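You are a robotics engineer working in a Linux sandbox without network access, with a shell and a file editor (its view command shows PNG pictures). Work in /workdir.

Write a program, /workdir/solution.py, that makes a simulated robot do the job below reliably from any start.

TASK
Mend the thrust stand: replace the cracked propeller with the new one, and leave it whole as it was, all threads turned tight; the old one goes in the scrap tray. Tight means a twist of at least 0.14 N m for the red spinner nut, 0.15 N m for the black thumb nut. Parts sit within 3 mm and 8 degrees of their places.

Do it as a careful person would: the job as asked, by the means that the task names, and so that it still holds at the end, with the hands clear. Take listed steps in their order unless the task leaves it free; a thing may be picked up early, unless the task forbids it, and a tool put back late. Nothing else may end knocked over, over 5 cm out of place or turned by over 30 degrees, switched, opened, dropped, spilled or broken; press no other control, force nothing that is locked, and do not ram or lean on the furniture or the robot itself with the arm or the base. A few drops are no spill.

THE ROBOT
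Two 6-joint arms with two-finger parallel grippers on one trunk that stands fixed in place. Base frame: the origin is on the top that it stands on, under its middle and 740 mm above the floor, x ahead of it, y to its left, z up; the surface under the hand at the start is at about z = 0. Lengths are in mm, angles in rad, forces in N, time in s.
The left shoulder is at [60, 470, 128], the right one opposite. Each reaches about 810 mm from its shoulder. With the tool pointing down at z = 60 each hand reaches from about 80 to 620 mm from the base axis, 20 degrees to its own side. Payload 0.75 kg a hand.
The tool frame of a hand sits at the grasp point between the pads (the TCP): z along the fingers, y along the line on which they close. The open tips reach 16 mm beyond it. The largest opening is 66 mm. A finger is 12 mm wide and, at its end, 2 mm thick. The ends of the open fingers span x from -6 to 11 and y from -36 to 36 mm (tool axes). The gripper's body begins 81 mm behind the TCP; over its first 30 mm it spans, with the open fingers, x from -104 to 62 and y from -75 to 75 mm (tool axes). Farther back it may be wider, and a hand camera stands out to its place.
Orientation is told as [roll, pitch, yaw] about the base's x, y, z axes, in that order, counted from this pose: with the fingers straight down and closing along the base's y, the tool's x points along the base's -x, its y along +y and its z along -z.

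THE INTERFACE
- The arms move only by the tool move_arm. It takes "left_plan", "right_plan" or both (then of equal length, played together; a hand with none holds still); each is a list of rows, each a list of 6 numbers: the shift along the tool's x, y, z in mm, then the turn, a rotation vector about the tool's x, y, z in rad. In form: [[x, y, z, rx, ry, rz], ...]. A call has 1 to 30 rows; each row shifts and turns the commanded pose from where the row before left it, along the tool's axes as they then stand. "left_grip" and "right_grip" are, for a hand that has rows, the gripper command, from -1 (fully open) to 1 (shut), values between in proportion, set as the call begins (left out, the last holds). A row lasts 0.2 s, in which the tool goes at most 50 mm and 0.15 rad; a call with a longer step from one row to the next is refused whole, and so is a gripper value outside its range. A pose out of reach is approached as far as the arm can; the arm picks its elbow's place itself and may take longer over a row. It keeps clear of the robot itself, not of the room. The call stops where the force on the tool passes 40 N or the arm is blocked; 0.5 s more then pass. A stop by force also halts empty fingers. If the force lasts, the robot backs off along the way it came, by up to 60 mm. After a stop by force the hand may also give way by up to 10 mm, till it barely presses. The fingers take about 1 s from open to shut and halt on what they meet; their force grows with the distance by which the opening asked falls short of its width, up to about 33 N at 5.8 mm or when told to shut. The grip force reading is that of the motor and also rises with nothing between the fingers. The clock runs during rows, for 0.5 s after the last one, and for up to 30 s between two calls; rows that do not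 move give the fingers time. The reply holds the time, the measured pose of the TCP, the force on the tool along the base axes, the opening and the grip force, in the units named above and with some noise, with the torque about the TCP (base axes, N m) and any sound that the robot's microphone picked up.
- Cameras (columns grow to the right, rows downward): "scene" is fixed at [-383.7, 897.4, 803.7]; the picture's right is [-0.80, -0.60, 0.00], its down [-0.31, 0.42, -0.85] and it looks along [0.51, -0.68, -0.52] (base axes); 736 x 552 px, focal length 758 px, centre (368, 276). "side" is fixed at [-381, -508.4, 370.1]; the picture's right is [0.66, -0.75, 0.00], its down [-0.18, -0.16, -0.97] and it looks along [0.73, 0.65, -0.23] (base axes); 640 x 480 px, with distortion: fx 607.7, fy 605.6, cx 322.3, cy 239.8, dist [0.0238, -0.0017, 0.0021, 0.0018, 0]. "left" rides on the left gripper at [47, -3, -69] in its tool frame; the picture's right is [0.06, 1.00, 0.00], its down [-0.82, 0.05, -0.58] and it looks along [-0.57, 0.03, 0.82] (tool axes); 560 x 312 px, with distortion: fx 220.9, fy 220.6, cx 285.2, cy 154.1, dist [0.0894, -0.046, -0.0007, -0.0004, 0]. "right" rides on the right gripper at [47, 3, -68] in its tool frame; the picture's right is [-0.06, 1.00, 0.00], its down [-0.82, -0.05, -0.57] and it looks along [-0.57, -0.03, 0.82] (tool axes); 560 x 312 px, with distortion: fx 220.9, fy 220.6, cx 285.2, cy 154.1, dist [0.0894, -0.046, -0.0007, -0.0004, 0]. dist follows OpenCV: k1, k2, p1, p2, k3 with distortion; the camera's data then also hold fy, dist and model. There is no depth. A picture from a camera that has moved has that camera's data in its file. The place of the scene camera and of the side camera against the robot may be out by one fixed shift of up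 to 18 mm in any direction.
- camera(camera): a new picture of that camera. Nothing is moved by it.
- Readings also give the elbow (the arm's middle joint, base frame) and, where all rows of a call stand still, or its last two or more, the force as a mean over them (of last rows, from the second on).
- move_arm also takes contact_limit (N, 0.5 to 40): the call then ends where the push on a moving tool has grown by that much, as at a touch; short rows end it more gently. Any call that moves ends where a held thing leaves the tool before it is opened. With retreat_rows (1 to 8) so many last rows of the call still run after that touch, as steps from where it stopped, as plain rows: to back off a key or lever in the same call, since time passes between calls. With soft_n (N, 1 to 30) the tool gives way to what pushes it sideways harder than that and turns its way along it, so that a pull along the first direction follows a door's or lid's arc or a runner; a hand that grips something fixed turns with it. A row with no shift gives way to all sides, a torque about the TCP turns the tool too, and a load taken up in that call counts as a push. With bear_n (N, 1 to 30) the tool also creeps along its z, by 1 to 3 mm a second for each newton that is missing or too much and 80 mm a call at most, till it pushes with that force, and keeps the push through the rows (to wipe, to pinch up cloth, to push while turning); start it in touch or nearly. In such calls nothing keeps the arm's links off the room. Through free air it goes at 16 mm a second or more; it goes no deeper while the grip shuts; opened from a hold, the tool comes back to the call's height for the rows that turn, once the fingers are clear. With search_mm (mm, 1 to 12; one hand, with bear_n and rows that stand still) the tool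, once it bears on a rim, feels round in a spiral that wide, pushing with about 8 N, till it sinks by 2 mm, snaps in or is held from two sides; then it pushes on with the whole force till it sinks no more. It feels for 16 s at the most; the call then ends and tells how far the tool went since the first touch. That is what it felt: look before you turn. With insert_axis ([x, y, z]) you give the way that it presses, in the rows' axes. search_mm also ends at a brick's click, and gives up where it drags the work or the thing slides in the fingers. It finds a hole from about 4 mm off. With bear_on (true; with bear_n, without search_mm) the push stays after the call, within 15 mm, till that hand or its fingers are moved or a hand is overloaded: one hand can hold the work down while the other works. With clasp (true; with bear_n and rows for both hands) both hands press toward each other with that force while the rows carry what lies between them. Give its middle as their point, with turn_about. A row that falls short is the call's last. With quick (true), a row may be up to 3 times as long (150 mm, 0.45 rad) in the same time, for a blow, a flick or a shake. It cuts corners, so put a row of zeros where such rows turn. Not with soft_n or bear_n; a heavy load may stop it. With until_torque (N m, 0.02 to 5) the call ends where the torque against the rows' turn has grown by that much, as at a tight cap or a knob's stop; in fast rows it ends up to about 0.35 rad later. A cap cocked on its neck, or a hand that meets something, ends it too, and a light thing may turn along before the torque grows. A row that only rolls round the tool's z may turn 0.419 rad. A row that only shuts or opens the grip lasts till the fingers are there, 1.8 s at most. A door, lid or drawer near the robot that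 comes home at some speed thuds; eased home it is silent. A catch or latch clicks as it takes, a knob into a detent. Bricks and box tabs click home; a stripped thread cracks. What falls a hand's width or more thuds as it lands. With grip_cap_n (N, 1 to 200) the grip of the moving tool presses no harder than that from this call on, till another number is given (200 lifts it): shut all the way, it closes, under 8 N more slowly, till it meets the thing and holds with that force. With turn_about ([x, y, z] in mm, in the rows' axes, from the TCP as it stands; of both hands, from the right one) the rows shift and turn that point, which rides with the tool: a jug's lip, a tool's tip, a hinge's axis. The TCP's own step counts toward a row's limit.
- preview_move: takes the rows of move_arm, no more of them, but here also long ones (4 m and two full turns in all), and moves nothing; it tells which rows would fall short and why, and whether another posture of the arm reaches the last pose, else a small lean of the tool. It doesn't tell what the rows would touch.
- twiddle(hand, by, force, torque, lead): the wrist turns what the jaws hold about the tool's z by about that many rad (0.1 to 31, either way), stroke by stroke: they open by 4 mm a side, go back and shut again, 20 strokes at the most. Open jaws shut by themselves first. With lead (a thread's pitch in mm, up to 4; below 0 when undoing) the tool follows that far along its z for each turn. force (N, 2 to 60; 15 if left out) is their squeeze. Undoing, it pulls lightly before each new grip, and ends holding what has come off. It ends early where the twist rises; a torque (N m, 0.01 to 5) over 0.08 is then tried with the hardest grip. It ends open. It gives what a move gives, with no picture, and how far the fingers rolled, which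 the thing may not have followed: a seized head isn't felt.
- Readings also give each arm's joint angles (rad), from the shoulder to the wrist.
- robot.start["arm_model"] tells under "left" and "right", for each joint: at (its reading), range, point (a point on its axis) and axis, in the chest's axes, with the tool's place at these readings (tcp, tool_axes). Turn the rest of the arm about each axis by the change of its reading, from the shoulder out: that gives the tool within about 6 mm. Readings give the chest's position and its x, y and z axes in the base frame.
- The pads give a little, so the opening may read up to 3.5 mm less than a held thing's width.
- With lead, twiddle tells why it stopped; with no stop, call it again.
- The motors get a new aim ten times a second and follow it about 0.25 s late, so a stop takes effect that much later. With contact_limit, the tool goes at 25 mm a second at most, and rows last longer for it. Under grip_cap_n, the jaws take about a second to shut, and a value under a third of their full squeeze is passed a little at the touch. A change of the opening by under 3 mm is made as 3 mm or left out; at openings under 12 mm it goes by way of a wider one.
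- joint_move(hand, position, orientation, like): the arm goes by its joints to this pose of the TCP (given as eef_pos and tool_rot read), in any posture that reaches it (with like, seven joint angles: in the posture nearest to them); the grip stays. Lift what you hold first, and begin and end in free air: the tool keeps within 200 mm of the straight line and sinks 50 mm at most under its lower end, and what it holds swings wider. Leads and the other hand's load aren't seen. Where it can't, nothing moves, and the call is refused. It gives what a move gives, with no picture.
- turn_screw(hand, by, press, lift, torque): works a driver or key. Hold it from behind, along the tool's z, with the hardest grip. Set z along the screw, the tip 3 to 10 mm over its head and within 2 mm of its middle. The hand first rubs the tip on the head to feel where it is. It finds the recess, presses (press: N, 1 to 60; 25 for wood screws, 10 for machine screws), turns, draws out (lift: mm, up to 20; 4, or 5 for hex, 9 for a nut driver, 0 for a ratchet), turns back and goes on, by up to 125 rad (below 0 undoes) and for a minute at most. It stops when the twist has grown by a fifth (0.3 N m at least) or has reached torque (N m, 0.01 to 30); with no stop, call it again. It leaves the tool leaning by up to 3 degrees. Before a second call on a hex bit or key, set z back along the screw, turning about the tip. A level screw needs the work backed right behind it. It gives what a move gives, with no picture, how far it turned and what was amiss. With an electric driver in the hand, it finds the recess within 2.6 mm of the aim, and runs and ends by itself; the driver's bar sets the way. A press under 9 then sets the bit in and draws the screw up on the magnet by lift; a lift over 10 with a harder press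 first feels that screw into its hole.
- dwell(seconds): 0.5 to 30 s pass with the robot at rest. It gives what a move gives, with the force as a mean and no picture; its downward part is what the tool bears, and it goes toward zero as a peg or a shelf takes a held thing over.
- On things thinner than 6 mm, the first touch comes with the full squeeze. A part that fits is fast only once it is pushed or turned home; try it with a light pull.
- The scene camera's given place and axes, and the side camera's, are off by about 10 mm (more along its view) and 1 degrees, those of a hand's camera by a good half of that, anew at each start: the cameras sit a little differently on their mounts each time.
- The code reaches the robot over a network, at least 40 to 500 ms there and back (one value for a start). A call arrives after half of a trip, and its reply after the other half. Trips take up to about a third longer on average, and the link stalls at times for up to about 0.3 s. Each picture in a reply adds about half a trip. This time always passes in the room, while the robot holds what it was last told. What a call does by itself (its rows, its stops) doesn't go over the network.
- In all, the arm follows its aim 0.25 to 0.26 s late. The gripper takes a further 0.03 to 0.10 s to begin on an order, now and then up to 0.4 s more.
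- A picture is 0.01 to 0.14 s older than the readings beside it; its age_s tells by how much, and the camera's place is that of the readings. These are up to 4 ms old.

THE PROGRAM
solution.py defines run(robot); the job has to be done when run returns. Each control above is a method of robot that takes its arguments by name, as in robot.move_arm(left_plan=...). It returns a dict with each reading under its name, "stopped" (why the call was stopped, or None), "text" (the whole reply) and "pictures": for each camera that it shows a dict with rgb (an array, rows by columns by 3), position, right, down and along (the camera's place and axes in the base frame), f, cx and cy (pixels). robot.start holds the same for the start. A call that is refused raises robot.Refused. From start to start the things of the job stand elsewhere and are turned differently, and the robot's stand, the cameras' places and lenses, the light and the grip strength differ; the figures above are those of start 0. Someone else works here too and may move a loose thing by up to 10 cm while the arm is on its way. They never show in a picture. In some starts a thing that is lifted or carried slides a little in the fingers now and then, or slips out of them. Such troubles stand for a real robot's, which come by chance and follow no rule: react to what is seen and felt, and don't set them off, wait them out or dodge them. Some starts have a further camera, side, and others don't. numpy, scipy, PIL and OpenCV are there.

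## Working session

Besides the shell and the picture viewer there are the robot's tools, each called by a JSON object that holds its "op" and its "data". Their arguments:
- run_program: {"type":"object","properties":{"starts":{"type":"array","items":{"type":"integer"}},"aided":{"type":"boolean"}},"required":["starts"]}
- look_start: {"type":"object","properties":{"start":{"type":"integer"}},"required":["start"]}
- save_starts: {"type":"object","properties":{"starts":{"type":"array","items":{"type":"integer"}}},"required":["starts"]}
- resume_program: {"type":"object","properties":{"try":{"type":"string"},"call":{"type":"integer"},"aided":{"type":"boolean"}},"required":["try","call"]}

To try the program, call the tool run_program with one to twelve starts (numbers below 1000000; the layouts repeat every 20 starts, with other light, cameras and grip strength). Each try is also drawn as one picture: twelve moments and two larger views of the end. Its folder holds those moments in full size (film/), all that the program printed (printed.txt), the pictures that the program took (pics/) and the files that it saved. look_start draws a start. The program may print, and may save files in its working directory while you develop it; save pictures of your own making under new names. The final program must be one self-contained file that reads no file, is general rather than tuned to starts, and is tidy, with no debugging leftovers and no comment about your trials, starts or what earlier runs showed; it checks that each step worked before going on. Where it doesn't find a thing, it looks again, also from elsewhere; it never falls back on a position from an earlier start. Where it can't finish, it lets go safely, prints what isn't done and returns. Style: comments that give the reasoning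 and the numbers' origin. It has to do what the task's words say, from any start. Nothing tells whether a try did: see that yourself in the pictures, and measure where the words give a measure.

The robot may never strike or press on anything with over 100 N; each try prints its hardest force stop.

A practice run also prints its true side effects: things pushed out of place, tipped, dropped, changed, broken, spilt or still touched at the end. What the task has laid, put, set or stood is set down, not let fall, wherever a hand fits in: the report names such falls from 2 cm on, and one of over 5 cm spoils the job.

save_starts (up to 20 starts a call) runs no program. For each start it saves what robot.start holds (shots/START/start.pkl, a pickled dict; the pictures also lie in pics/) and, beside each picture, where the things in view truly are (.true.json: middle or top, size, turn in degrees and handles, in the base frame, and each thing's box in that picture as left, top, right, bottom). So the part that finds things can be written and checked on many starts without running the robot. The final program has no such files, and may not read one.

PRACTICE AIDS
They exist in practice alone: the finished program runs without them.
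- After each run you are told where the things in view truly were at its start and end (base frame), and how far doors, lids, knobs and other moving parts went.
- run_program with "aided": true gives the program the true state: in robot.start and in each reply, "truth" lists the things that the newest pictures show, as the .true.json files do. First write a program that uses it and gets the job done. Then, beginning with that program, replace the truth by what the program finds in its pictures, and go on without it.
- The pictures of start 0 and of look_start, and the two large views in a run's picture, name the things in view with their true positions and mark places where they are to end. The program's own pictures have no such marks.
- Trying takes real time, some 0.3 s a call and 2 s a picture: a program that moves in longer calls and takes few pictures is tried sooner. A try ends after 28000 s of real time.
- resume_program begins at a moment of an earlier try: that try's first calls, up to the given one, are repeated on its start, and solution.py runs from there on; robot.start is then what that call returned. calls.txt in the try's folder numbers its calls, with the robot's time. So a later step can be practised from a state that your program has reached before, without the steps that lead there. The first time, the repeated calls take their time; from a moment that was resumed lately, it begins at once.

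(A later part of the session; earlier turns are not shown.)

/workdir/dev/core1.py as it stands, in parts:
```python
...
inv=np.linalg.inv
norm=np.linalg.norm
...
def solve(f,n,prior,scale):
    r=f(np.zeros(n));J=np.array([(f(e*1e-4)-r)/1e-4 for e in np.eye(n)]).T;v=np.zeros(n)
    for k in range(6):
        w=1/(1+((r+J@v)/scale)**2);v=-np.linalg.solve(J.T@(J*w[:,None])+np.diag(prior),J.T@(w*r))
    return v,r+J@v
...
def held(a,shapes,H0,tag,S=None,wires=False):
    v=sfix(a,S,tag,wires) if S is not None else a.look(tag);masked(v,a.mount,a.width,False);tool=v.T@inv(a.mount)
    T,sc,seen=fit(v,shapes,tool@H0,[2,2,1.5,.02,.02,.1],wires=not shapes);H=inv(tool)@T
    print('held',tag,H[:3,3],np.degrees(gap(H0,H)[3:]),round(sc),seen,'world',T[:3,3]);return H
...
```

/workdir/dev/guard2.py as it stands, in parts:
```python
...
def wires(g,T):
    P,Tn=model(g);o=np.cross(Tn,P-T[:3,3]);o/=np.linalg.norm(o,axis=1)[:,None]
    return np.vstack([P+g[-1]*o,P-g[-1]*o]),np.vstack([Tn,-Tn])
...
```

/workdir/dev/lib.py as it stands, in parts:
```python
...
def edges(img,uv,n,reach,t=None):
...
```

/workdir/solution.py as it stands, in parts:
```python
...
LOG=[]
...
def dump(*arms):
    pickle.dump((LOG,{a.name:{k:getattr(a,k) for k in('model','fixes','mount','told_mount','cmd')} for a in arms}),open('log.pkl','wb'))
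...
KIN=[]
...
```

View /tmp/m.png

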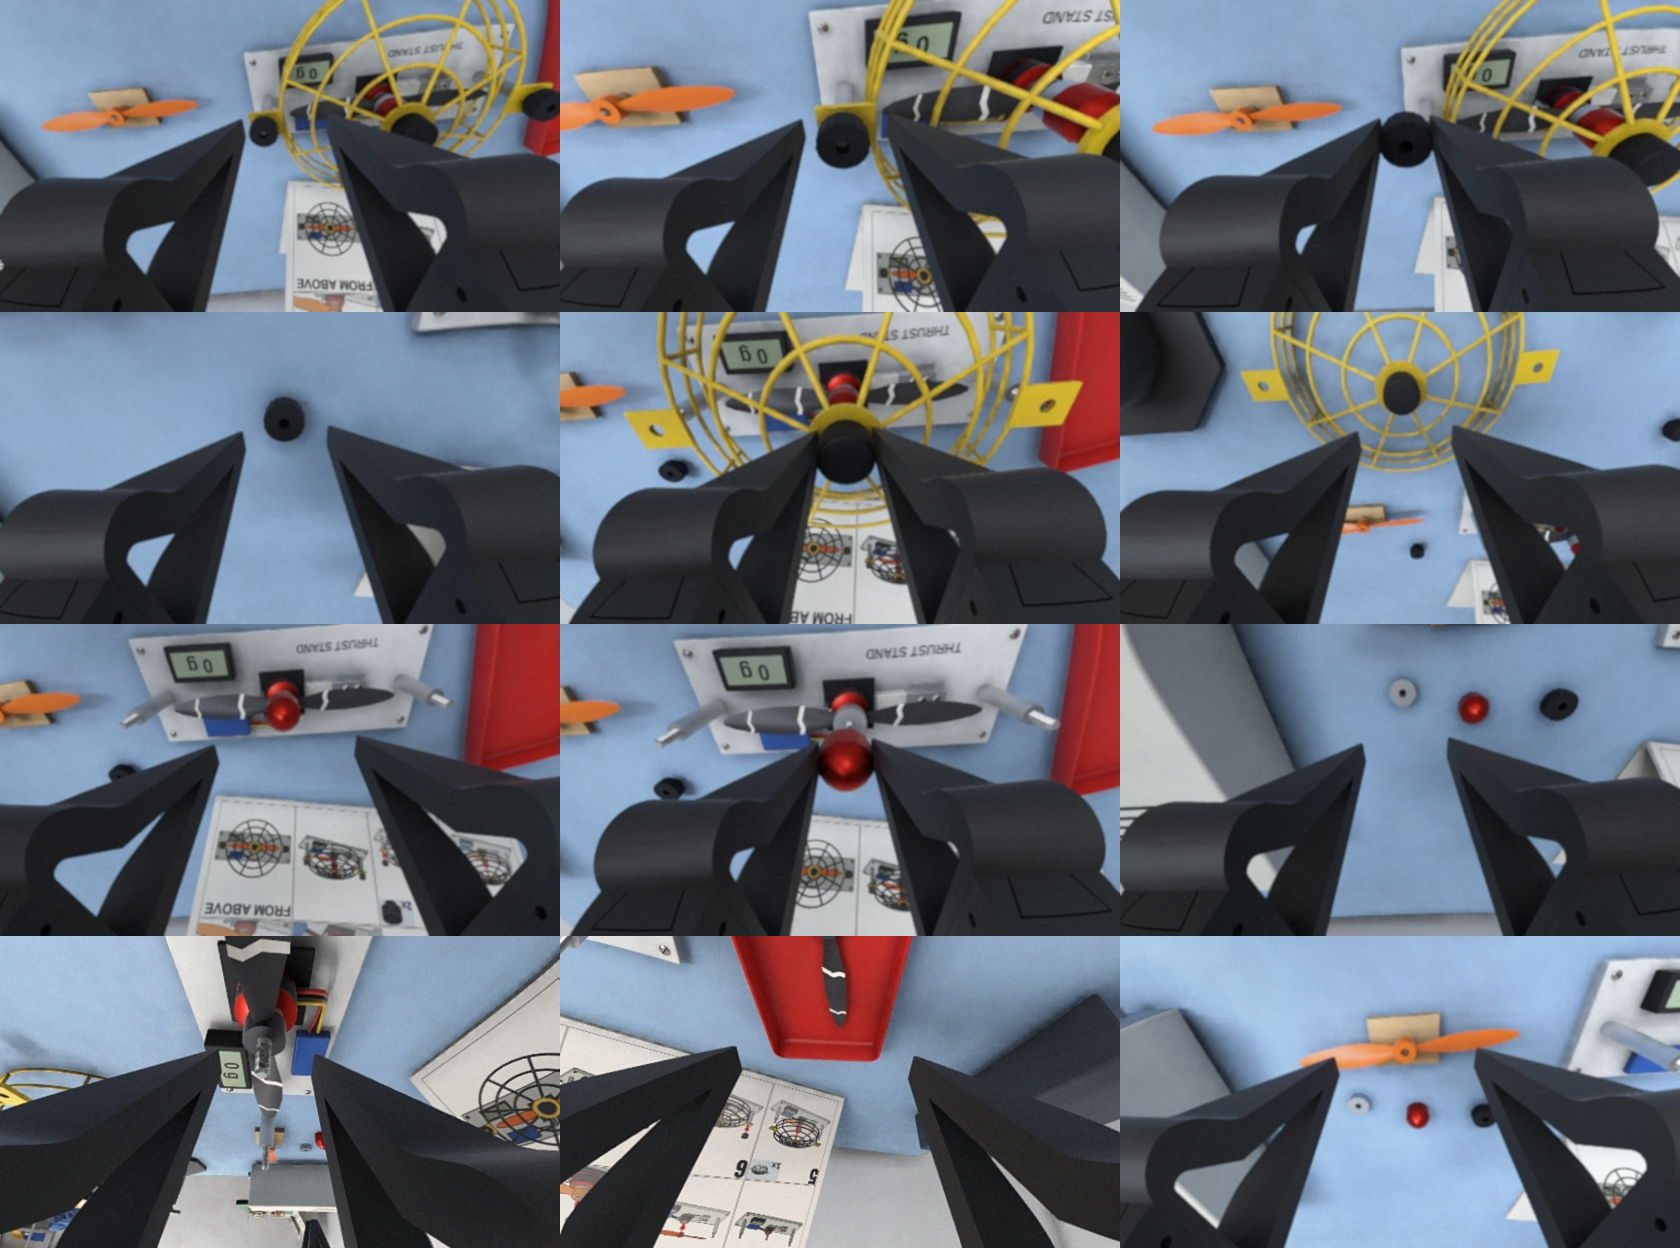

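```bash
cd /workdir/dev && rm -f D1.pkl D2.pkl && mkdir -p src && cat > src/a_head.py <<'E'
"""Mend the thrust stand: swap the cracked propeller for the new one.

The thumb nuts, the guard, the spinner nut and the washer come off and are parked
on bare table; the cracked propeller goes in the scrap tray; the new one goes on
the shaft, and the rest goes back in reverse order.

The arms' readings are millimetres and degrees off, while the holes leave about
half a millimetre of play. So all fine work rests on the hand cameras, by fitting
shape models to edges in their pictures: the fingers show how a camera sits on its
hand, the stand shows where the hand is, and a part shows how it lies or is held.

Lengths are in mm, angles in rad. A pose is a 4 x 4 matrix. A step between poses is
six numbers: a shift and a rotation vector, both in base axes.
"""
from collections import namedtuple
from dataclasses import dataclass

import cv2
import numpy as np
from numpy.linalg import inv, norm, solve
from scipy.spatial.transform import Rotation


class Setback(Exception):
    """A step failed in a way that a fresh attempt may put right."""


class GiveUp(Exception):
    """The job cannot be finished."""


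# ----------------------------------------------------------------------------
# Poses
# ----------------------------------------------------------------------------

UP = np.array([0., 0., 1.])
FINGERS_DOWN = np.diag([-1., 1., -1., 1.])  # the tool at roll = pitch = yaw = 0


def pose(place=(0, 0, 0), turn=(0, 0, 0)):
    T = np.eye(4)
    T[:3, :3] = cv2.Rodrigues(np.array(turn, float))[0]
    T[:3, 3] = place
    return T


def upright(place, yaw=0.):
    return pose(place, yaw * UP)


def pointing_down(place, yaw=0., lean=0.):
    """A tool pose; a positive lean swings the wrist over to the camera's side."""
    return upright(place, yaw) @ pose(turn=(0, -lean, 0)) @ FINGERS_DOWN


def yaw_of(T):
    """Heading of a part or of the tool: both have their y along the base's at 0."""
    return np.arctan2(-T[0, 1], T[1, 1])


def moved(T, step, pivot=None):
    """T after a step that turns it about the pivot (by default its own origin)."""
    pivot = T[:3, 3] if pivot is None else pivot
    return pose(pivot + step[:3], step[3:]) @ pose(-pivot) @ T


def step_between(A, B):
    turn = Rotation.from_matrix(B[:3, :3] @ A[:3, :3].T).as_rotvec()
    return np.r_[B[:3, 3] - A[:3, 3], turn]


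def raised(T, by):
    return pose(by * UP) @ T


def at_height(T, z):
    return raised(T, z - T[2, 3])


def placed(T, points):
    return np.asarray(points, float) @ T[:3, :3].T + T[:3, 3]


def unit(v):
    return v / (norm(v, axis=-1, keepdims=True) + 1e-12)


def wrapped(angle, period):
    return (angle + period / 2) % period - period / 2


E
cat > src/b_shapes.py <<'E'
# ----------------------------------------------------------------------------
# Shapes. Their sizes were measured by fitting these models to close pictures.
# Each has its origin in the middle of its foot, z up and its long side along y.
# ----------------------------------------------------------------------------

# trace(view, eye) gives points on an edge and its direction there, seen from the
# camera pose eye. Across the edge, the mix of the picture's layers (red, green,
# blue, yellowness; the table's blue is 1) rises by more than least.
Edge = namedtuple("Edge", "trace mix least")
DARK = (1 / 3, 1 / 3, 1 / 3, 0)
LIGHT = (-1 / 3, -1 / 3, -1 / 3, 0)
NOT_BLUE = (-1, 0, 1, 0)
NOT_RED = (1, 0, 0, 0)
YELLOW = (0, 0, 0, -1)


def box(xs, ys, zs):
    return np.array([[x, y, z] for x in xs for y in ys for z in zs], float)


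def lathe(*profile, y=0, count=24):
    """Points on a turned body, from its (radius, height) profile."""
    a = np.arange(count) * 2 * np.pi / count
    return np.vstack([np.c_[r * np.cos(a), y + r * np.sin(a), z + 0 * a] for r, z in profile])


def stretch_of(start, end, count, margin):
    """Points and directions along a straight edge, short of its ends."""
    start, end = np.array(start, float), np.array(end, float)
    share = np.linspace(margin, 1 - margin, count)[:, None]
    return start + share * (end - start), np.tile(unit(end - start), (count, 1))


def joined(pieces):
    return [np.vstack(column) for column in zip(*pieces)]


def solid(corners, mix, spacing, least=.12):
    """The silhouette of the convex body that has these corners."""
    def trace(view, eye):
        rays = corners - eye[:3, 3]
        z = unit(unit(rays).mean(0))
        y = unit(np.cross(z, eye[:3, 0]))
        flat = rays @ np.c_[np.cross(y, z), y] / np.maximum(rays @ z, 1)[:, None]
        hull = corners[cv2.convexHull(np.float32(1000 * flat), returnPoints=False)[:, 0]]
        sides = np.roll(hull, -1, 0) - hull
        run = np.r_[0, np.cumsum(norm(sides, axis=1))]
        marks = np.arange(spacing / 2, run[-1], spacing)
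        side = np.searchsorted(run, marks) - 1
        along = unit(sides[side])
        return hull[side] + along * (marks - run[side])[:, None], along
    return Edge(trace, mix, least)


def trace_fingers(view, eye):
    """Back, end and inner edge of both fingers, in the tool frame."""
    points, along = joined([stretch_of((9.0, 1.51, 15.83), (18.3, 22.74, -31.42), 30, .035),
                            stretch_of((-.51, -.06, 15.93), (8.78, -.02, 15.95), 8, .15),
                            stretch_of((-23.07, 6.14, -44.65), (-.97, -.04, 15.64), 30, .03)])
    points[:, 1] += view.opening / 2
    return joined([(points, along), (points * (1, -1, 1), along * (-1, 1, -1))])


# A generous outline of one shut finger, for masking it out of the pictures.
FINGER_OUTLINE = np.array([(10, 0, 17), (-2, -1, 17), (-25, 4, -45), (-25, 60, -45),
                           (22, 70, -36), (22, 22, -36)], float)


def guard_wires():
    """Centre lines of the guard's five rings and eight spokes, between the joints."""
    bends = [(19, 63.6), (43.4, 55.2), (70.75, 45.5), (98, 36), (98, 1.5)]
    pieces = []
    for (r, z), count in zip(bends[1:] + [(98, 18.7)], (6, 8, 10, 10, 10)):
        a = (np.arange(.5, 8)[:, None] + np.linspace(.12, .88, count)).ravel() * np.pi / 4
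        pieces.append((np.c_[r * np.cos(a), r * np.sin(a), z + 0 * a],
                       np.c_[-np.sin(a), np.cos(a), 0 * a]))
    for a in np.arange(.5, 8) * np.pi / 4:
        spoke = [(r * np.cos(a), r * np.sin(a), z) for r, z in bends]
        pieces += [stretch_of(start, end, 6, .2) for start, end in zip(spoke, spoke[1:])]
    return joined(pieces)


WIRES, WIRE_DIRECTIONS = guard_wires()


def trace_wires(view, eye):
    """Both flanks of the guard's 3 mm wires."""
    flank = 1.53 * unit(np.cross(WIRE_DIRECTIONS, WIRES - eye[:3, 3]))
    return joined([(WIRES + flank, WIRE_DIRECTIONS), (WIRES - flank, -WIRE_DIRECTIONS)])


def blade(side):
    """A propeller blade: a flat ellipsoid, pitched by 0.3 rad."""
    ball = lathe(*[(np.sin(a), np.cos(a)) for a in np.linspace(0, np.pi, 19)], count=12)
    flat = ball[:, [0, 2, 1]] * (9.5, 40.7, 1.6)
    return placed(pose((0, 47.3, 4.1), (0, .3, 0)), flat) * (side, side, 1)


POST_Y = 112     # the guard's two posts stand this far to either side of the shaft
STUD_TOP = 87    # height of the threaded studs on the posts
SHAFT_TOP = 77
PITCH = 1.       # of all three threads, which are right-handed
THREAD = 6       # a nut that rests on its thread's start is this far above its seat

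STAND_EDGES = [
    solid(box((-48.6, 48.6), (-131.7, 131.7), (0, 7.5)), NOT_BLUE, 4, .06),  # base plate
    solid(box((-41.7, -14.4), (-96.2, -43.4), (7.5, 24.1)), DARK, 3),        # display
    solid(box((-37.5, -18.8), (-92.65, -47.35), (24.1,)), LIGHT, 3),         # its face
    solid(box((-19.8, 19.8), (-19.8, 19.8), (24, 26)), DARK, 3),             # motor mount
    solid(box((18.5, 42), (-84.4, -39.5), (7.5, 15)), NOT_RED, 3),           # blue controller
] + [solid(lathe((r, foot), (r, top), y=y), NOT_BLUE, r / 2, .06)            # posts, studs
     for y in (-POST_Y, POST_Y) for r, foot, top in ((5.8, 7.5, 70.5), (3, 70.5, STUD_TOP))]


@dataclass(eq=False)
class Kind:
    """How a kind of thing looks and is held."""
    edges: list
    colour: str
    inside: np.ndarray      # points that show its colour from any side ...
    outside: np.ndarray     # ... and points round it that do not
    period: float = 0.      # the turn after which it fits its place again; 0 if round
    height: float = 0.
    width: float = 0.       # where it is gripped
    grasp: float = 0.       # TCP above its foot; the fingertips are 16 mm lower
    footprint: tuple = ((0, 13),)  # discs (y, radius) that cover it


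NUT = Kind([solid(lathe((6.4, 0), (12.03, 6.7), (12.03, 18)), DARK, 1),
            solid(lathe((3, 18)), DARK, .7, .04)],
           "dark", lathe((4, 13), (9, 13), count=8), lathe((22, 12), count=16),
           height=18, width=24, grasp=22)
SPINNER = Kind([solid(lathe((12.1, 0), (12.1, 13.4), (11.2, 15.5), (9, 19), (5.9, 22.5), (1.7, 25)),
                      (-.2, 1, 0, 0), 1)],
               "red", lathe((4, 10), (9, 10), count=8), lathe((22, 10), count=16),
               height=25, width=25, grasp=19)
# The washer's side mirrors its surroundings, so only its top face has clear edges.
WASHER = Kind([solid(lathe((11.1, 9)), NOT_BLUE, 1, .06), solid(lathe((2.8, 9)), DARK, .7)],
              "grey", lathe((6, 9), (9, 9), count=8), lathe((19, 6), count=16),
              height=9, width=22, grasp=18)
GUARD = Kind([Edge(trace_wires, YELLOW, .4)]
             + [solid(lathe((3.8, 38.5), y=y), (0, 0, 0, 1), 1, .4) for y in (-POST_Y, POST_Y)],
             "yellow", np.vstack([WIRES[::5], box((-9, -6, 6, 9), (-120, -112, -105, 105, 112, 120), (38,))]),
             lathe((57, 50), (145, 36)), period=np.pi,
             height=84, width=26, grasp=85, footprint=((0, 100), (-POST_Y, 17), (POST_Y, 17)))
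BLADES = dict(inside=box((-3, 3), (-75, -55, -35, 35, 55, 75), (4,)),
              outside=np.vstack([box((-20, 20), (-60, 60), (4,)), box((-3, 3), (-98, 98), (4,))]),
              period=np.pi, height=10, width=18, grasp=17.5,
              footprint=tuple((y, 20) for y in (0, -35, 35, -70, 70)))
HUB = lathe((8.9, 0), (8.9, 10))
NEW_PROPELLER = Kind([solid(blade(side), NOT_BLUE, 2, .3) for side in (1, -1)]
                     + [solid(HUB, (-.5, .5, .3, 0), 1), solid(lathe((3, 10)), NOT_RED, .5)],
                     "orange", **BLADES)
OLD_PROPELLER = Kind([solid(blade(side), DARK, 2) for side in (1, -1)] + [solid(HUB, DARK, 1)],
                     "dark", **BLADES)
TRAY = Kind([solid(box((-55, 55), (-115, 115), (0, 28)), (-1, 1, 0, 0), 4)], "red",
            box((-45, 0, 45), (-105, -50, 0, 50, 105), (24,)),
            np.vstack([box((-75, 75), (-90, -30, 30, 90), (18,)), box((-30, 0, 30), (-135, 135), (18,))]),
            period=np.pi, height=28)
TRAY_FLOOR = 4
PEG_SEAT = 18    # the new propeller waits on a peg, on a block this high


E
cat > src/c_vision.py <<'E'
# ----------------------------------------------------------------------------
# Pictures
# ----------------------------------------------------------------------------

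def ramp(value, zero, one):
    return np.clip((value - zero) / (one - zero), 0, 1)


def sample(image, pixels, beyond=0):
    """Interpolated values of a one-layer image; beyond is the value outside it."""
    flat = np.float32(pixels).reshape(-1, 2)
    rows = len(flat) // 4096 + 1  # cv2.remap takes no map with a side over 32767
    values = cv2.remap(image, np.resize(flat, (rows, 4096, 2)), None, cv2.INTER_LINEAR,
                       borderValue=beyond)
    return values.ravel()[:len(flat)].reshape(pixels.shape[:-1])


def white_balance(picture):
    """Gains that undo a camera's brightness and cast, judged by the pale blue table."""
    pixels = picture["rgb"].reshape(-1, 3).astype(float)
    pixels = pixels[pixels.min(1) > 70]
    blueness = pixels[:, 2] / pixels[:, 0]
    return (.72, .86, 1) / np.median(pixels[blueness >= np.percentile(blueness, 70)], 0)


class View:
    """A picture, with the best guess at where its camera was (eye)."""

    def __init__(self, picture, gains):
        self.picture = picture
        u, _, v = np.linalg.svd(np.c_[picture["right"], picture["down"], picture["along"]])
        self.told = pose(picture["position"])
        self.told[:3, :3] = u @ v
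        self.eye = self.told
        self.reading = self.opening = None  # of the hand, for a hand camera
        r, g, b = np.float32(picture["rgb"] * gains).transpose(2, 0, 1)
        top = np.maximum(np.maximum(r, g), b)
        warmth = r / (b + .01)  # 0.72 on the table, near 1 on anything grey
        self.colours = {
            "yellow": ramp((np.minimum(r, g) - b) / (top + .15), 0, .5) * (g > .66 * r),
            "orange": ramp((r - b) / (top + .1), .3, .5) * (g < .68 * r) * (g > .3 * r),
            "red": ramp((r - g) / (top + .1), .25, .45) * (g < 1.3 * b + .05),
            "dark": ramp(top, .6, .45) * ramp(r - g, .2, .1),
            "grey": ramp(warmth, .77, .85) * ramp(warmth, 1.3, 1.15) * ramp(top, .45, .6),
            "table": np.float32((warmth > .5) & (warmth < .85) & (top > .5)),
        }
        self.layers = np.dstack([r, g, b, self.colours["yellow"]])
        self.hidden = np.zeros(r.shape, np.uint8)  # 1 where the fingers are in the way

    def project(self, points, eye=None):
        p, eye = self.picture, self.eye if eye is None else eye
        x, y, z = np.moveaxis((points - eye[:3, 3]) @ eye[:3, :3], -1, 0)
        x, y = x / np.maximum(z, 1), y / np.maximum(z, 1)
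        k1, k2, p1, p2, k3 = p.get("dist", np.zeros(5))
        r2 = np.minimum(x * x + y * y, 2.4)  # the lens model folds back beyond the corners
        k = 1 + r2 * (k1 + r2 * (k2 + r2 * k3))
        u = x * k + 2 * p1 * x * y + p2 * (r2 + 2 * x * x)
        v = y * k + 2 * p2 * x * y + p1 * (r2 + 2 * y * y)
        return np.stack([u * p["f"] + p["cx"], v * p.get("fy", p["f"]) + p["cy"]], -1)

    def shows(self, colour, points):
        """How clearly (0 to 1) the colour is seen at each point."""
        return sample(self.colours[colour] * (self.hidden == 0), self.project(points))

    def sees(self, points, hidden):
        return sample(hidden, self.project(points), beyond=1) == 0

    def hiding(self, *colours):
        """The hidden pixels, and those in or next to any of these colours."""
        mask = self.hidden
        for colour in colours:
            mask = mask | cv2.dilate(np.uint8(self.colours[colour] > .3), np.ones((7, 7)))
        return mask

    def match(self, edge, T, reach, hidden):
        """Look for an edge of a thing at T, within reach pixels of where it should be.

        Gives the points that found it, their pixels and normals, and how many looked.
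        """
        points, along = edge.trace(self, inv(T) @ self.eye)
        pixels = self.project(placed(T, points))
        tangent = unit(self.project(placed(T, points + .1 * along)) - pixels)
        normal = tangent[:, ::-1] * (1, -1)
        inner = np.all((pixels > 3) & (pixels < np.array(hidden.shape[::-1]) - 4), axis=1)
        visible = inner & (sample(hidden, pixels) == 0)
        offsets = np.arange(-reach - 1.5, reach + 1.51, .5)
        across = pixels[:, None] + normal[:, None] * offsets[:, None]
        across = np.clip(across, 1, np.array(hidden.shape[::-1]) - 2)
        image = self.layers @ np.float32(edge.mix)
        profile = sum(sample(image, across + k * tangent[:, None]) for k in (-1, 0, 1)) / 3
        rise = profile[:, 4:] - profile[:, :-4]
        best = rise[:, 1:-1].argmax(1) + 1
        before, peak, after = (rise[np.arange(len(best)), best + k] for k in (-1, 0, 1))
        offset = offsets[best + 2] + (before - after) / 4 / np.minimum(before - 2 * peak + after, -1e-6)
        good = visible & (peak >= np.maximum(before, after)) & (peak > edge.least)
        return points[good], (pixels + normal * offset[:, None])[good], normal[good], visible.sum()


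# hits: edge points that lie within about a pixel of the model; share: of those in view.
Fit = namedtuple("Fit", "pose hits share")
NEAR = (8, 6, 4, 3, 2, 2)       # pixels to look for edges in, round by round
FAR = (16, 12, 10) + NEAR


def fit(views, edges, guess, doubt, reaches=NEAR, pivot=None, ignore=()):
    """Refine a pose until the model's edges lie on those in the pictures.

    doubt is how far the guess may be off, as a step; ignore names colours in the way.
    """
    step = np.zeros(6)
    masks = [view.hiding(*ignore) for view in views]
    for reach in reaches:
        T = moved(guess, step, pivot)
        matches = [joined([view.match(edge, T, reach, mask) for edge in edges])
                   for view, mask in zip(views, masks)]

        def misses(trial):
            T = moved(guess, trial, pivot)
            return np.concatenate([((view.project(placed(T, points)) - pixels) * normal).sum(1)
                                   for view, (points, pixels, normal, _) in zip(views, matches)])

        miss = misses(step)
        slope = np.array([(misses(step + 1e-4 * e) - miss) / 1e-4 for e in np.eye(6)]).T
        miss = miss - slope @ step
        for _ in range(6):  # least squares, reweighted so that stray edges hardly count
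            weighted = slope.T / (reach ** 2 + 16 * (miss + slope @ step) ** 2)
            step = -solve(weighted @ slope + np.diag(1 / np.square(doubt)), weighted @ miss)
    hits = np.exp(-(miss + slope @ step) ** 2).sum()
    in_view = sum(match[3].sum() for match in matches)
    return Fit(moved(guess, step, pivot), hits, hits / max(in_view, 1))


def likely_places(views, kind, around, radius, spacing=4, count=3):
    """The upright poses within a radius at which a thing's colour shows best."""
    line = np.arange(-radius, radius + 1, spacing)
    places = around[:3, 3] + box(line, line, (0,))
    yaws = yaw_of(around) + (np.arange(-np.pi / 2, np.pi / 2, spacing / 40) if kind.period else np.zeros(1))
    probe = np.vstack([kind.inside, kind.outside])
    weights = np.r_[np.full(len(kind.inside), 1 / len(kind.inside)),
                    np.full(len(kind.outside), -1 / len(kind.outside))]
    scores = np.array([sum(view.shows(kind.colour, places[:, None] + placed(upright((0, 0, 0), yaw), probe))
                           for view in views) @ weights for yaw in yaws])
    found = []
    while len(found) < count and scores.max() > .15:
        yaw, place = np.unravel_index(scores.argmax(), scores.shape)
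        found.append(upright(places[place], yaws[yaw]))
        scores[:, norm(places - places[place], axis=1) < 3 * spacing] = 0
    return found


E
cat src/a_head.py src/b_shapes.py src/c_vision.py > vis.py
cat > t1.py <<'E'
from vis import *
import pickle,json,time
np.set_printoptions(precision=2,suppress=True,linewidth=170)
L={r:pickle.load(open(f'../runs/0{r:02d}_start24/log.pkl','rb'))[0] for r in (9,10,11)}
G={h:white_balance({'rgb':cv2.imread(f'../runs/009_start24/pics/000_{h}.png')[...,::-1]}) for h in('left','right')}
def mk(l):
    v=View(l['p'],G[l['h']]);v.eye=l['T'];v.opening=l['w']
    for sg in(1,-1): cv2.fillPoly(v.hidden,[np.int32(v.project((FINGER_OUTLINE+(0,v.opening/2,0))*(1,sg,1),l['mount']))],1)
    return v
def sh(T): return np.r_[T[:3,3],np.degrees(Rotation.from_matrix(T[:3,:3]).as_euler('xyz'))]
def draw(v,edges,T,k=1):
    im=cv2.resize(v.picture['rgb'],None,fx=k,fy=k,interpolation=cv2.INTER_CUBIC);im[cv2.resize(v.hidden,None,fx=k,fy=k)>0]//=2
    for e in edges:
        for u in v.project(placed(T,e.trace(v,inv(T)@v.eye)[0])): cv2.circle(im,tuple((((u+.5)*k-.5)*8).round().clip(-1e5,1e5).astype(int)),4,(0,255,0),-1,cv2.LINE_AA,3)
    return im
def sheet(ims,cols=3,out='/tmp/m.png'):
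    ims=list(ims)
    while len(ims)%cols: ims.append(ims[0]*0)
    cv2.imwrite(out,np.vstack([np.hstack(ims[i:i+cols]) for i in range(0,len(ims),cols)])[...,::-1])
if __name__=='__main__':
  print({h:1/g for h,g in G.items()});ims=[]
  for r,i,kind,p in[(9,14,NUT,(400,-200,0)),(10,9,NUT,(400,-200,0)),(10,9,SPINNER,(400,-270,0)),(10,9,WASHER,(380,-330,0)),(10,22,WASHER,(380,-330,0)),(10,22,NEW_PROPELLER,(315,-275,18)),(9,0,NEW_PROPELLER,(315,-275,18)),(9,37,GUARD,(110,-210,0)),(9,0,GUARD,(315,0,35)),(10,20,TRAY,(297,233,0)),(10,21,TRAY,(297,233,0)),(9,55,OLD_PROPELLER,(315,0,50))]:
    v=mk(L[r][i]);t=time.time();C=likely_places([v],kind,upright(np.add(p,(31,-22,0))),130);print(r,i,kind.colour,round(time.time()-t,2))
    F=[fit([v],kind.edges,c,(5,5,3,.01,.01,.1 if kind.period else 1e-4)) for c in C]
    for c,f in zip(C,F): print('    ',sh(c)[[0,1,5]],sh(f.pose),round(f.hits),round(f.share,2))
    if F: ims.append(draw(v,kind.edges,max(F,key=lambda f:f.hits).pose))
  sheet(ims)
E
export OMP_NUM_THREADS=1 OPENBLAS_NUM_THREADS=1; python t1.py; python - <<'E'
import pickle
st=pickle.load(open('/workdir/shots/0/start.pkl','rb'));print(st['arm_model']['right'])
E
```

```text
{'left': array([198.61, 194.19, 194.  ]), 'right': array([173.61, 175.58, 183.  ])}
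9 14 dark 0.02
     [ 401. -200.    0.] [ 401.89 -198.7    -0.22    0.      0.04   -0.  ] 118 0.94
     [ 413. -196.    0.] [ 410.87 -198.11   -0.14    0.02   -0.     -0.  ] 16 0.13
     [ 401. -188.    0.] [ 400.99 -189.6    -0.06    0.01   -0.     -0.  ] 8 0.07
10 9 dark 0.01
     [ 397. -200.    0.] [ 399.66 -199.32   -0.78   -0.03    0.02   -0.  ] 120 0.96
     [ 409. -196.    0.] [ 408.82 -199.28   -0.76    0.01    0.     -0.  ] 13 0.1
     [ 397. -212.    0.] [ 395.98 -214.73   -0.67    0.01   -0.01   -0.  ] 12 0.09
10 9 red 0.01
     [ 397. -270.    0.] [ 398.14 -269.18    0.01   -0.01   -0.01    0.  ] 100 0.94
     [ 409. -266.    0.] [ 398.48 -268.91   -0.89   -0.01   -0.02    0.  ] 100 0.94
     [ 397. -258.    0.] [ 396.26 -260.     -0.25    0.      0.      0.  ] 5 0.04
10 9 grey 0.01
     [ 381. -330.    0.] [ 380.41 -330.62    0.59    0.01   -0.02   -0.  ] 90 0.95
     [ 441. -466.    0.] [ 441. -466.    0.    0.    0.    0.] 0 0.0
     [ 337. -470.    0.] [ 337. -470.    0.    0.    0.    0.] 0 0.0
10 22 grey 0.01
     [ 381. -330.    0.] [ 379.84 -330.23   -0.05   -0.01   -0.02    0.  ] 91 0.96
     [ 285. -458.    0.] [ 285.42 -455.54   -0.85   -0.01   -0.      0.  ] 12 0.13
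     [ 341. -458.    0.] [ 341. -458.    0.    0.    0.    0.] 0 0.0
10 22 orange 0.11
     [ 316.  -275.     7.4] [ 313.51 -276.62   18.93    0.1    -0.02    4.16] 155 0.58
     [ 312.  -247.     7.4] [ 311.66 -248.83   18.04   -0.01   -0.      5.97] 22 0.08
     [ 316.  -263.     7.4] [ 312.97 -265.28   18.51   -0.05   -0.02    3.69] 56 0.21
9 0 orange 0.11
     [ 312.   -275.      1.67] [ 313.82 -276.38   18.39   -0.     -0.03    3.9 ] 180 0.62
     [ 316.  -287.     7.4] [ 314.63 -278.18   16.37   -0.08   -0.06    3.87] 178 0.62
     [ 312.   -259.      1.67] [ 312.86 -264.18   19.99   -0.1     0.03    3.41] 70 0.24
9 37 yellow 1.23
     [ 107.   -210.      1.67] [ 110.01 -211.58   -2.45    0.1    -0.22    0.43] 523 0.69
     [  91.   -210.     -9.79] [  86.77 -209.02   -0.41    0.17    0.02  -10.9 ] 68 0.1
     [  79.   -210.    -15.52] [  81.54 -208.58    0.59    0.1    -0.11  -13.87] 54 0.09
9 0 yellow 1.2
     [316.     0.     1.67] [314.98   0.02  34.93   0.01   0.03  -0.01] 317 0.46
     [304.     0.    -4.06] [314.93  -0.02  34.96   0.     0.06  -0.02] 319 0.46
     [348.    16.   -67.08] [345.82  16.9   34.55   0.13  -0.01 -68.73] 70 0.1
10 20 red 0.13
     [362.   237.   -78.54] [360.71 241.28   0.67   0.03  -0.02 -73.26] 54 0.47
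     [306.   225.   -72.81] [303.15 223.89   0.58   0.02  -0.09 -73.17] 78 0.92
     [410.   249.   -72.81] [408.05 255.48   0.66   0.01  -0.02 -73.28] 55 0.39
10 21 red 0.13
     [302.   221.   -72.81] [302.13 225.44  -2.27   0.36   0.22 -73.27] 106 0.63
     [314.   225.   -72.81] [308.   225.2   -5.09  -0.29   0.01 -73.99] 89 0.53
     [302.   233.   -72.81] [302.01 225.76  -1.92   0.3    0.2  -73.29] 103 0.61
9 55 dark 0.08
     [292.     0.   -26.97] [290.28  -6.9   49.56  -0.    -0.02 -28.04] 37 0.17
     [316.    16.     1.67] [314.3   17.6   49.79   0.02  -0.04  -1.43] 34 0.19
     [280.   -44.   -26.97] [277.71 -41.77  48.91   0.     0.   -28.98] 32 0.15
{'at': [1.07809, 0.47997, 0.0, 0.75398, 0.00175, 1.92929, 1.06849], 'range': [[-3.05433, 3.05433], [-1.81514, 1.22173], [0.0, 0.0], [0.03491, 3.10669], [-3.05433, 3.05433], [-1.8326, 2.19911], [-3.05433, 3.05433]], 'point': [[60.0, -470.0, -48.0], [60.0, -470.0, 0.0], [60.0, -470.0, 0.0], [150.5, -301.4, 238.6], [239.8, -135.1, 304.7], [284.4, -51.9, 337.8], [283.2, -53.9, 233.0]], 'axis': [[0.0, 0.0, 1.0], [-0.8811, 0.473, 0.0], [0.0, 0.0, 0.0], [-0.8811, 0.473, 0.0], [0.4464, 0.8316, 0.3304], [-0.8813, 0.4725, 0.0016], [-0.0117, -0.0184, -0.9998]], 'slides': [False, False, False, False, False, False, False], 'tcp': [282.2, -55.6, 138.1], 'tool_axes': [[-0.9999, -0.0093, 0.0111], [-0.0095, 0.9998, -0.0183], [-0.0109, -0.0184, -0.9998]]}
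```

View /tmp/m.png

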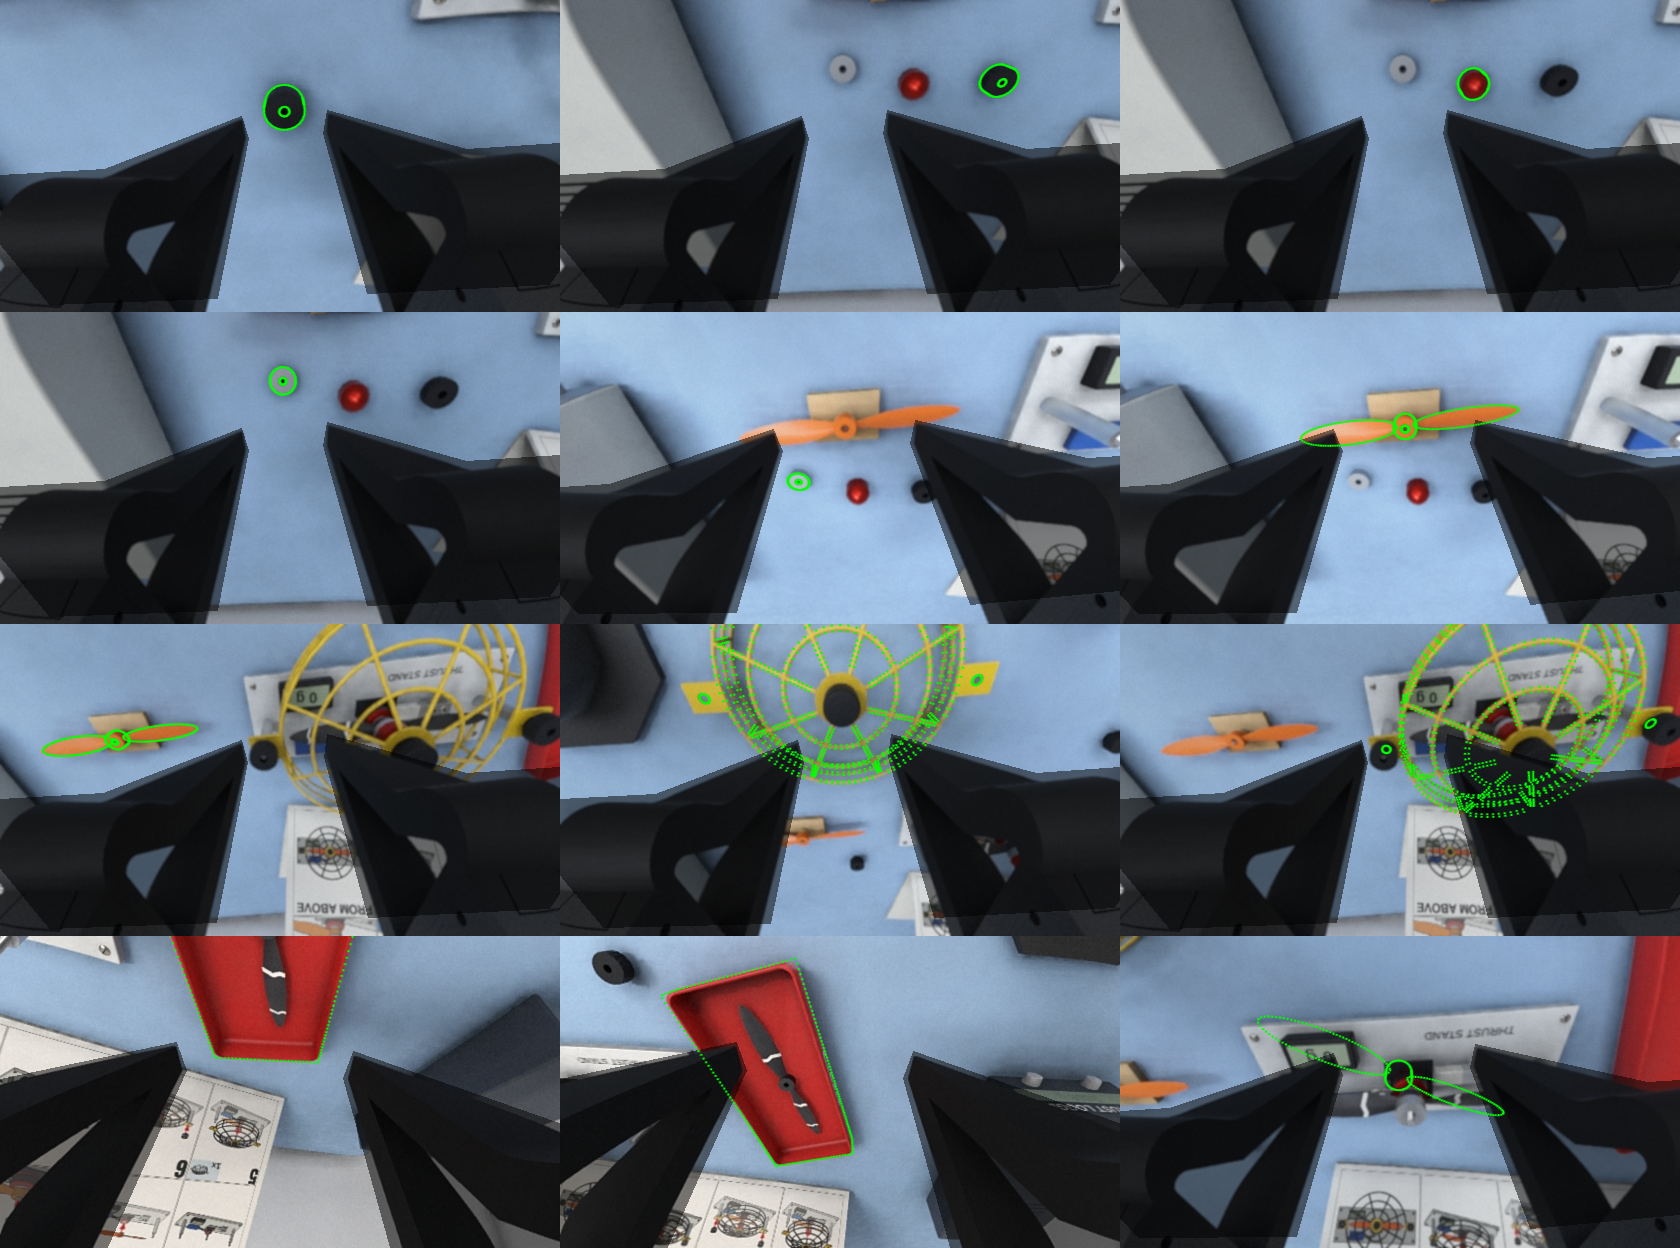

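```bash
cd /workdir/dev && python - <<'E'
import re
s=open('src/b_shapes.py').read()
s=s.replace('''# blue, yellowness; the table's blue is 1) rises by more than least.
Edge = namedtuple("Edge", "trace mix least")''','''# blue, yellowness; the table's blue is 1) rises by more than least. Things of the
# colours in behind may cover it.
Edge = namedtuple("Edge", "trace mix least behind", defaults=[()])''')
s=s.replace('''def trace_wires(view, eye):
    """Both flanks of the guard's 3 mm wires."""
    flank = 1.53 * unit(np.cross(WIRE_DIRECTIONS, WIRES - eye[:3, 3]))
    return joined([(WIRES + flank, WIRE_DIRECTIONS), (WIRES - flank, -WIRE_DIRECTIONS)])
''','''def wire_flanks(foot):
    """Both flanks of the guard's 3 mm wires, with its foot at this height."""
    def trace(view, eye):
        wires = WIRES + foot * UP
        flank = 1.53 * unit(np.cross(WIRE_DIRECTIONS, wires - eye[:3, 3]))
        return joined([(wires + flank, WIRE_DIRECTIONS), (wires - flank, -WIRE_DIRECTIONS)])
    return Edge(trace, YELLOW, .4)
''')
s=s.replace('''(3, 70.5, STUD_TOP))]
''','''(3, 70.5, STUD_TOP))]
STAND_EDGES = [edge._replace(behind=("yellow", "orange")) for edge in STAND_EDGES]
''').replace("[Edge(trace_wires, YELLOW, .4)]","[wire_flanks(0)]").replace("SHAFT_TOP = 77\n","SHAFT_TOP = 77\nGUARD_SEAT = 35  # height of the guard's foot while its tabs lie on the posts\n")
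open('src/b_shapes.py','w').write(s)
s=open('src/c_vision.py').read()
s=s.replace("def match(self, edge, T, reach, hidden):","def match(self, edge, T, reach):").replace("        points, along = edge.trace(self, inv(T) @ self.eye)\n","        hidden = self.hiding(*edge.behind)\n        points, along = edge.trace(self, inv(T) @ self.eye)\n")
s=s.replace(", pivot=None, ignore=()):",", pivot=None):").replace("as a step; ignore names colours in the way.","as a step that turns about the pivot.").replace("    masks = [view.hiding(*ignore) for view in views]\n","")
s=s.replace('''[joined([view.match(edge, T, reach, mask) for edge in edges])
                   for view, mask in zip(views, masks)]''','''[joined([view.match(edge, T, reach) for edge in edges]) for view in views]''')
open('src/c_vision.py','w').write(s)
E
cat > src/d_arm.py <<'E'
# ----------------------------------------------------------------------------
# One arm
# ----------------------------------------------------------------------------

JOINTS = [0, 1, 3, 4, 5, 6]  # of the seven readings; the third is no joint
WRIST = 200                  # the wrist's centre lies this far behind the TCP (arm model)
REACH = 597                  # shoulder to wrist; at 606 the elbow is straight
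ROLL_LIMIT = 2.95            # the last joint ends at 3.05 rad either way


def line(start, end, shift, turn):
    """Poses from start (left out) to end, at most that shift and turn apart."""
    step = step_between(start, end)
    count = int(max(norm(step[:3]) / shift, norm(step[3:]) / turn)) + 1
    return [moved(start, step * (i + 1) / count) for i in range(count)]


class Arm:
    """Moves one hand in true coordinates, making up for what its readings miss."""

    def __init__(self, robot, name):
        self.robot, self.name = robot, name
        self.model = robot.start["arm_model"][name]
        self.chest = pose(robot.start["chest position"])
        self.shoulder = placed(self.chest, self.model["point"][1])
        self.side = np.sign(self.shoulder[1])
        self.note(robot.start)
        self.command = self.reading
        picture = robot.start["pictures"][name]
        self.gains = white_balance(picture)
        self.told_mount = inv(self.reading) @ View(picture, self.gains).told
        self.mount = self.told_mount  # the camera's pose in the tool frame
        self.fixes = []               # (reading, step from it to the true pose)
        self.bias = np.zeros((2, 6))  # learnt extra lag of each joint, going down and up
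        self.load = None              # the part in the fingers ...
        self.hold = None              # ... and its pose in the tool frame

    def note(self, reply):
        def read(key):
            return np.array(reply[f"{self.name}_{key}"])
        turn = Rotation.from_euler("xyz", read("tool_rot")).as_rotvec()
        self.reading = pose(read("eef_pos"), turn) @ FINGERS_DOWN
        self.joints = read("joint angles")[JOINTS]
        self.opening = float(read("gripper_width"))
        self.twist = -read("moment") @ self.reading[:3, 2]  # against a tightening roll

    # Where the hand truly is

    def error(self, T):
        """The readings' error near T, interpolated between the fixes.

        A Gaussian process: an offset of about 3 mm, as much again that changes
        over an arm's length, half a millimetre that is local, and 0.3 mm of noise.
        """
        if not self.fixes:
            return np.zeros(6)
        readings, errors = zip(*self.fixes)
        keys = np.array([np.r_[P[:3, 3], 40 * P[:3, 0], WRIST * P[:3, 2]] for P in readings + (T,)])
        apart = ((keys[:, None] - keys) ** 2).sum(2) / 2
        alike = 9 + 9 * np.exp(-apart / 300 ** 2) + .3 * np.exp(-apart / 60 ** 2)
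        return alike[-1, :-1] @ solve(alike[:-1, :-1] + .1 * np.eye(len(errors)), np.array(errors))

    @property
    def pose(self):
        return moved(self.reading, self.error(self.reading))

    def place_camera(self, view):
        view.eye = moved(view.reading, self.error(view.reading)) @ self.mount

    def add_fix(self, view):
        self.fixes.append((view.reading, step_between(view.reading, view.eye @ inv(self.mount))))

    def snap(self):
        view = View(self.robot.camera(camera=self.name)["pictures"][self.name], self.gains)
        view.reading, view.opening = view.told @ inv(self.told_mount), self.opening
        return view

    def mask_fingers(self, view):
        for side in (1, -1):
            outline = (FINGER_OUTLINE + (0, view.opening / 2, 0)) * (1, side, 1)
            cv2.fillPoly(view.hidden, [np.int32(view.project(outline, self.mount).round())], 1)

    def look(self):
        view = self.snap()
        self.place_camera(view)
        self.mask_fingers(view)
        return view

    def calibrate(self):
        """Find how the camera sits on the hand, from the fingers at three openings."""
        views = []
        for opening in (18, 40, 66):
            self.send([self.command], opening)
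            views.append(self.snap())
            views[-1].eye = self.told_mount
        tool = np.eye(4)
        for reach in (40, 40, 30, 20, 10, 10, 5, 3, 3):  # 6 degrees are 23 pixels
            tool, _, share = fit(views, [Edge(trace_fingers, DARK, .12)], tool, (7, 7, 7, .022, .022, .022),
                                 (reach,), self.told_mount[:3, 3])
        self.mount = inv(tool) @ self.told_mount
        return share > .6

    # Joints

    def forward(self, joints):
        """The tool's pose at these joint angles, and its step for each rad of each."""
        T, axes, points = self.chest, [], []
        for j, angle in zip(JOINTS, joints):
            axis, point = np.array(self.model["axis"][j]), np.array(self.model["point"][j])
            axes.append(T[:3, :3] @ axis)
            points.append(placed(T, point))
            T = T @ pose(point, axis * (angle - self.model["at"][j])) @ pose(-point)
        tool = pose(self.model["tcp"])
        tool[:3, :3] = np.transpose(self.model["tool_axes"])
        T = T @ tool
        return T, np.c_[np.cross(axes, T[:3, 3] - points), axes].T

    def to_wrist(self, T):
        return placed(T, -WRIST * UP) - self.shoulder

    def within_reach(self, T):
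        """T, leant toward the shoulder as far as it takes to reach it (0.6 rad at most)."""
        axis = unit(np.cross(self.to_wrist(T), UP))
        for _ in range(60):
            if norm(self.to_wrist(T)) > REACH:
                T = moved(T, np.r_[0, 0, 0, .01 * axis])
        return T

    def lead(self, T, jacobian, way=np.zeros(6)):
        """The command that brings the tool to T, with each joint moving that way (-1 to 1).

        A joint stops short by its friction, and the shoulder sags as the arm reaches
        out. Both are in mrad here, measured by moving the joints to and fro.
        """
        out = norm(self.to_wrist(T)[:2])
        friction = np.array([4.7, 2 + .025 * out, 7.5, 2.5, 2.5, 4.5])
        sag = np.array([0, .055 * (out - 250), 0, 0, 0, 0])
        learnt = abs(way) * np.where(way > 0, self.bias[1], self.bias[0])
        return moved(T, jacobian @ ((friction * way - sag) / 1000 + learnt))

    def slack(self):
        """The command under which the tool stays put and presses on nothing."""
        return self.lead(self.reading, self.forward(self.joints)[1])

    def room(self, sense):
        """How far the wrist can still roll about the tool's z in that sense (+1 or -1)."""
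        return sense * ROLL_LIMIT - self.joints[5]

    # Moving

    def send(self, commands, opening=None):
        """Play commanded poses; raises Setback if the arm is stopped or loses its load."""
        commands = line(self.command, commands[0], 45, .42)[:-1] + commands
        for first in range(0, len(commands), 30):
            rows = []
            for command in commands[first:first + 30]:
                rows.append(step_between(np.eye(4), inv(self.command) @ command).tolist())
                self.command = command
            order = {f"{self.name}_plan": rows}
            if opening is not None:
                order[f"{self.name}_grip"] = 1 - opening / 33  # 66 mm are -1, shut is 1
            reply = self.robot.move_arm(**order)
            self.note(reply)
            if reply["stopped"] or "measured one" in reply["text"] or "out of reach" in reply["text"]:
                self.command = self.reading
            if self.load and self.opening < self.load.kind.width / 2:
                part, self.load = self.load, None
                part.pose = self.pose @ self.hold
                raise Setback("it slipped out of the fingers")
            if reply["stopped"]:
                raise Setback(reply["stopped"])

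    def plan(self, targets, speed):
        """Commands for straight lines through the targets; the joints' last angles and ways."""
        joints, way, commands = self.joints, np.zeros(6), []
        model, jacobian = self.forward(joints)
        offset = step_between(model, self.reading)
        for start, end in zip([self.reading] + targets, targets):
            for T in line(start, end, speed, .1) + [end]:  # the extra row lets the arm catch up
                change = np.clip(solve(jacobian, step_between(moved(model, offset), T)), -.3, .3)
                joints = joints + change
                way = np.clip(way + change / .001, -1, 1)
                model, jacobian = self.forward(joints)
                commands.append(self.lead(T, jacobian, way))
        return commands, joints, way

    def go(self, *goals, speed=25, opening=None, touching=False):
        """Move the tool through true poses, by speed mm a row."""
        targets = [self.within_reach(moved(goal, -self.error(goal))) for goal in goals]
        distance = norm(targets[-1][:3, 3] - self.reading[:3, 3])
        self.bias *= np.exp(-distance / 200)  # what was learnt holds near there only
        commands, joints, way = self.plan(targets, speed)
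        if abs(joints[5]) > ROLL_LIMIT + .07:  # the short way round would hit the wrist's stop
            self.roll(-self.joints[5])
            commands, joints, way = self.plan(targets, speed)
        self.send(line(self.command, commands[0], 45, .14) + commands[1:], opening)
        if distance < 30 and not touching:  # long moves overshoot, which says nothing of the lag
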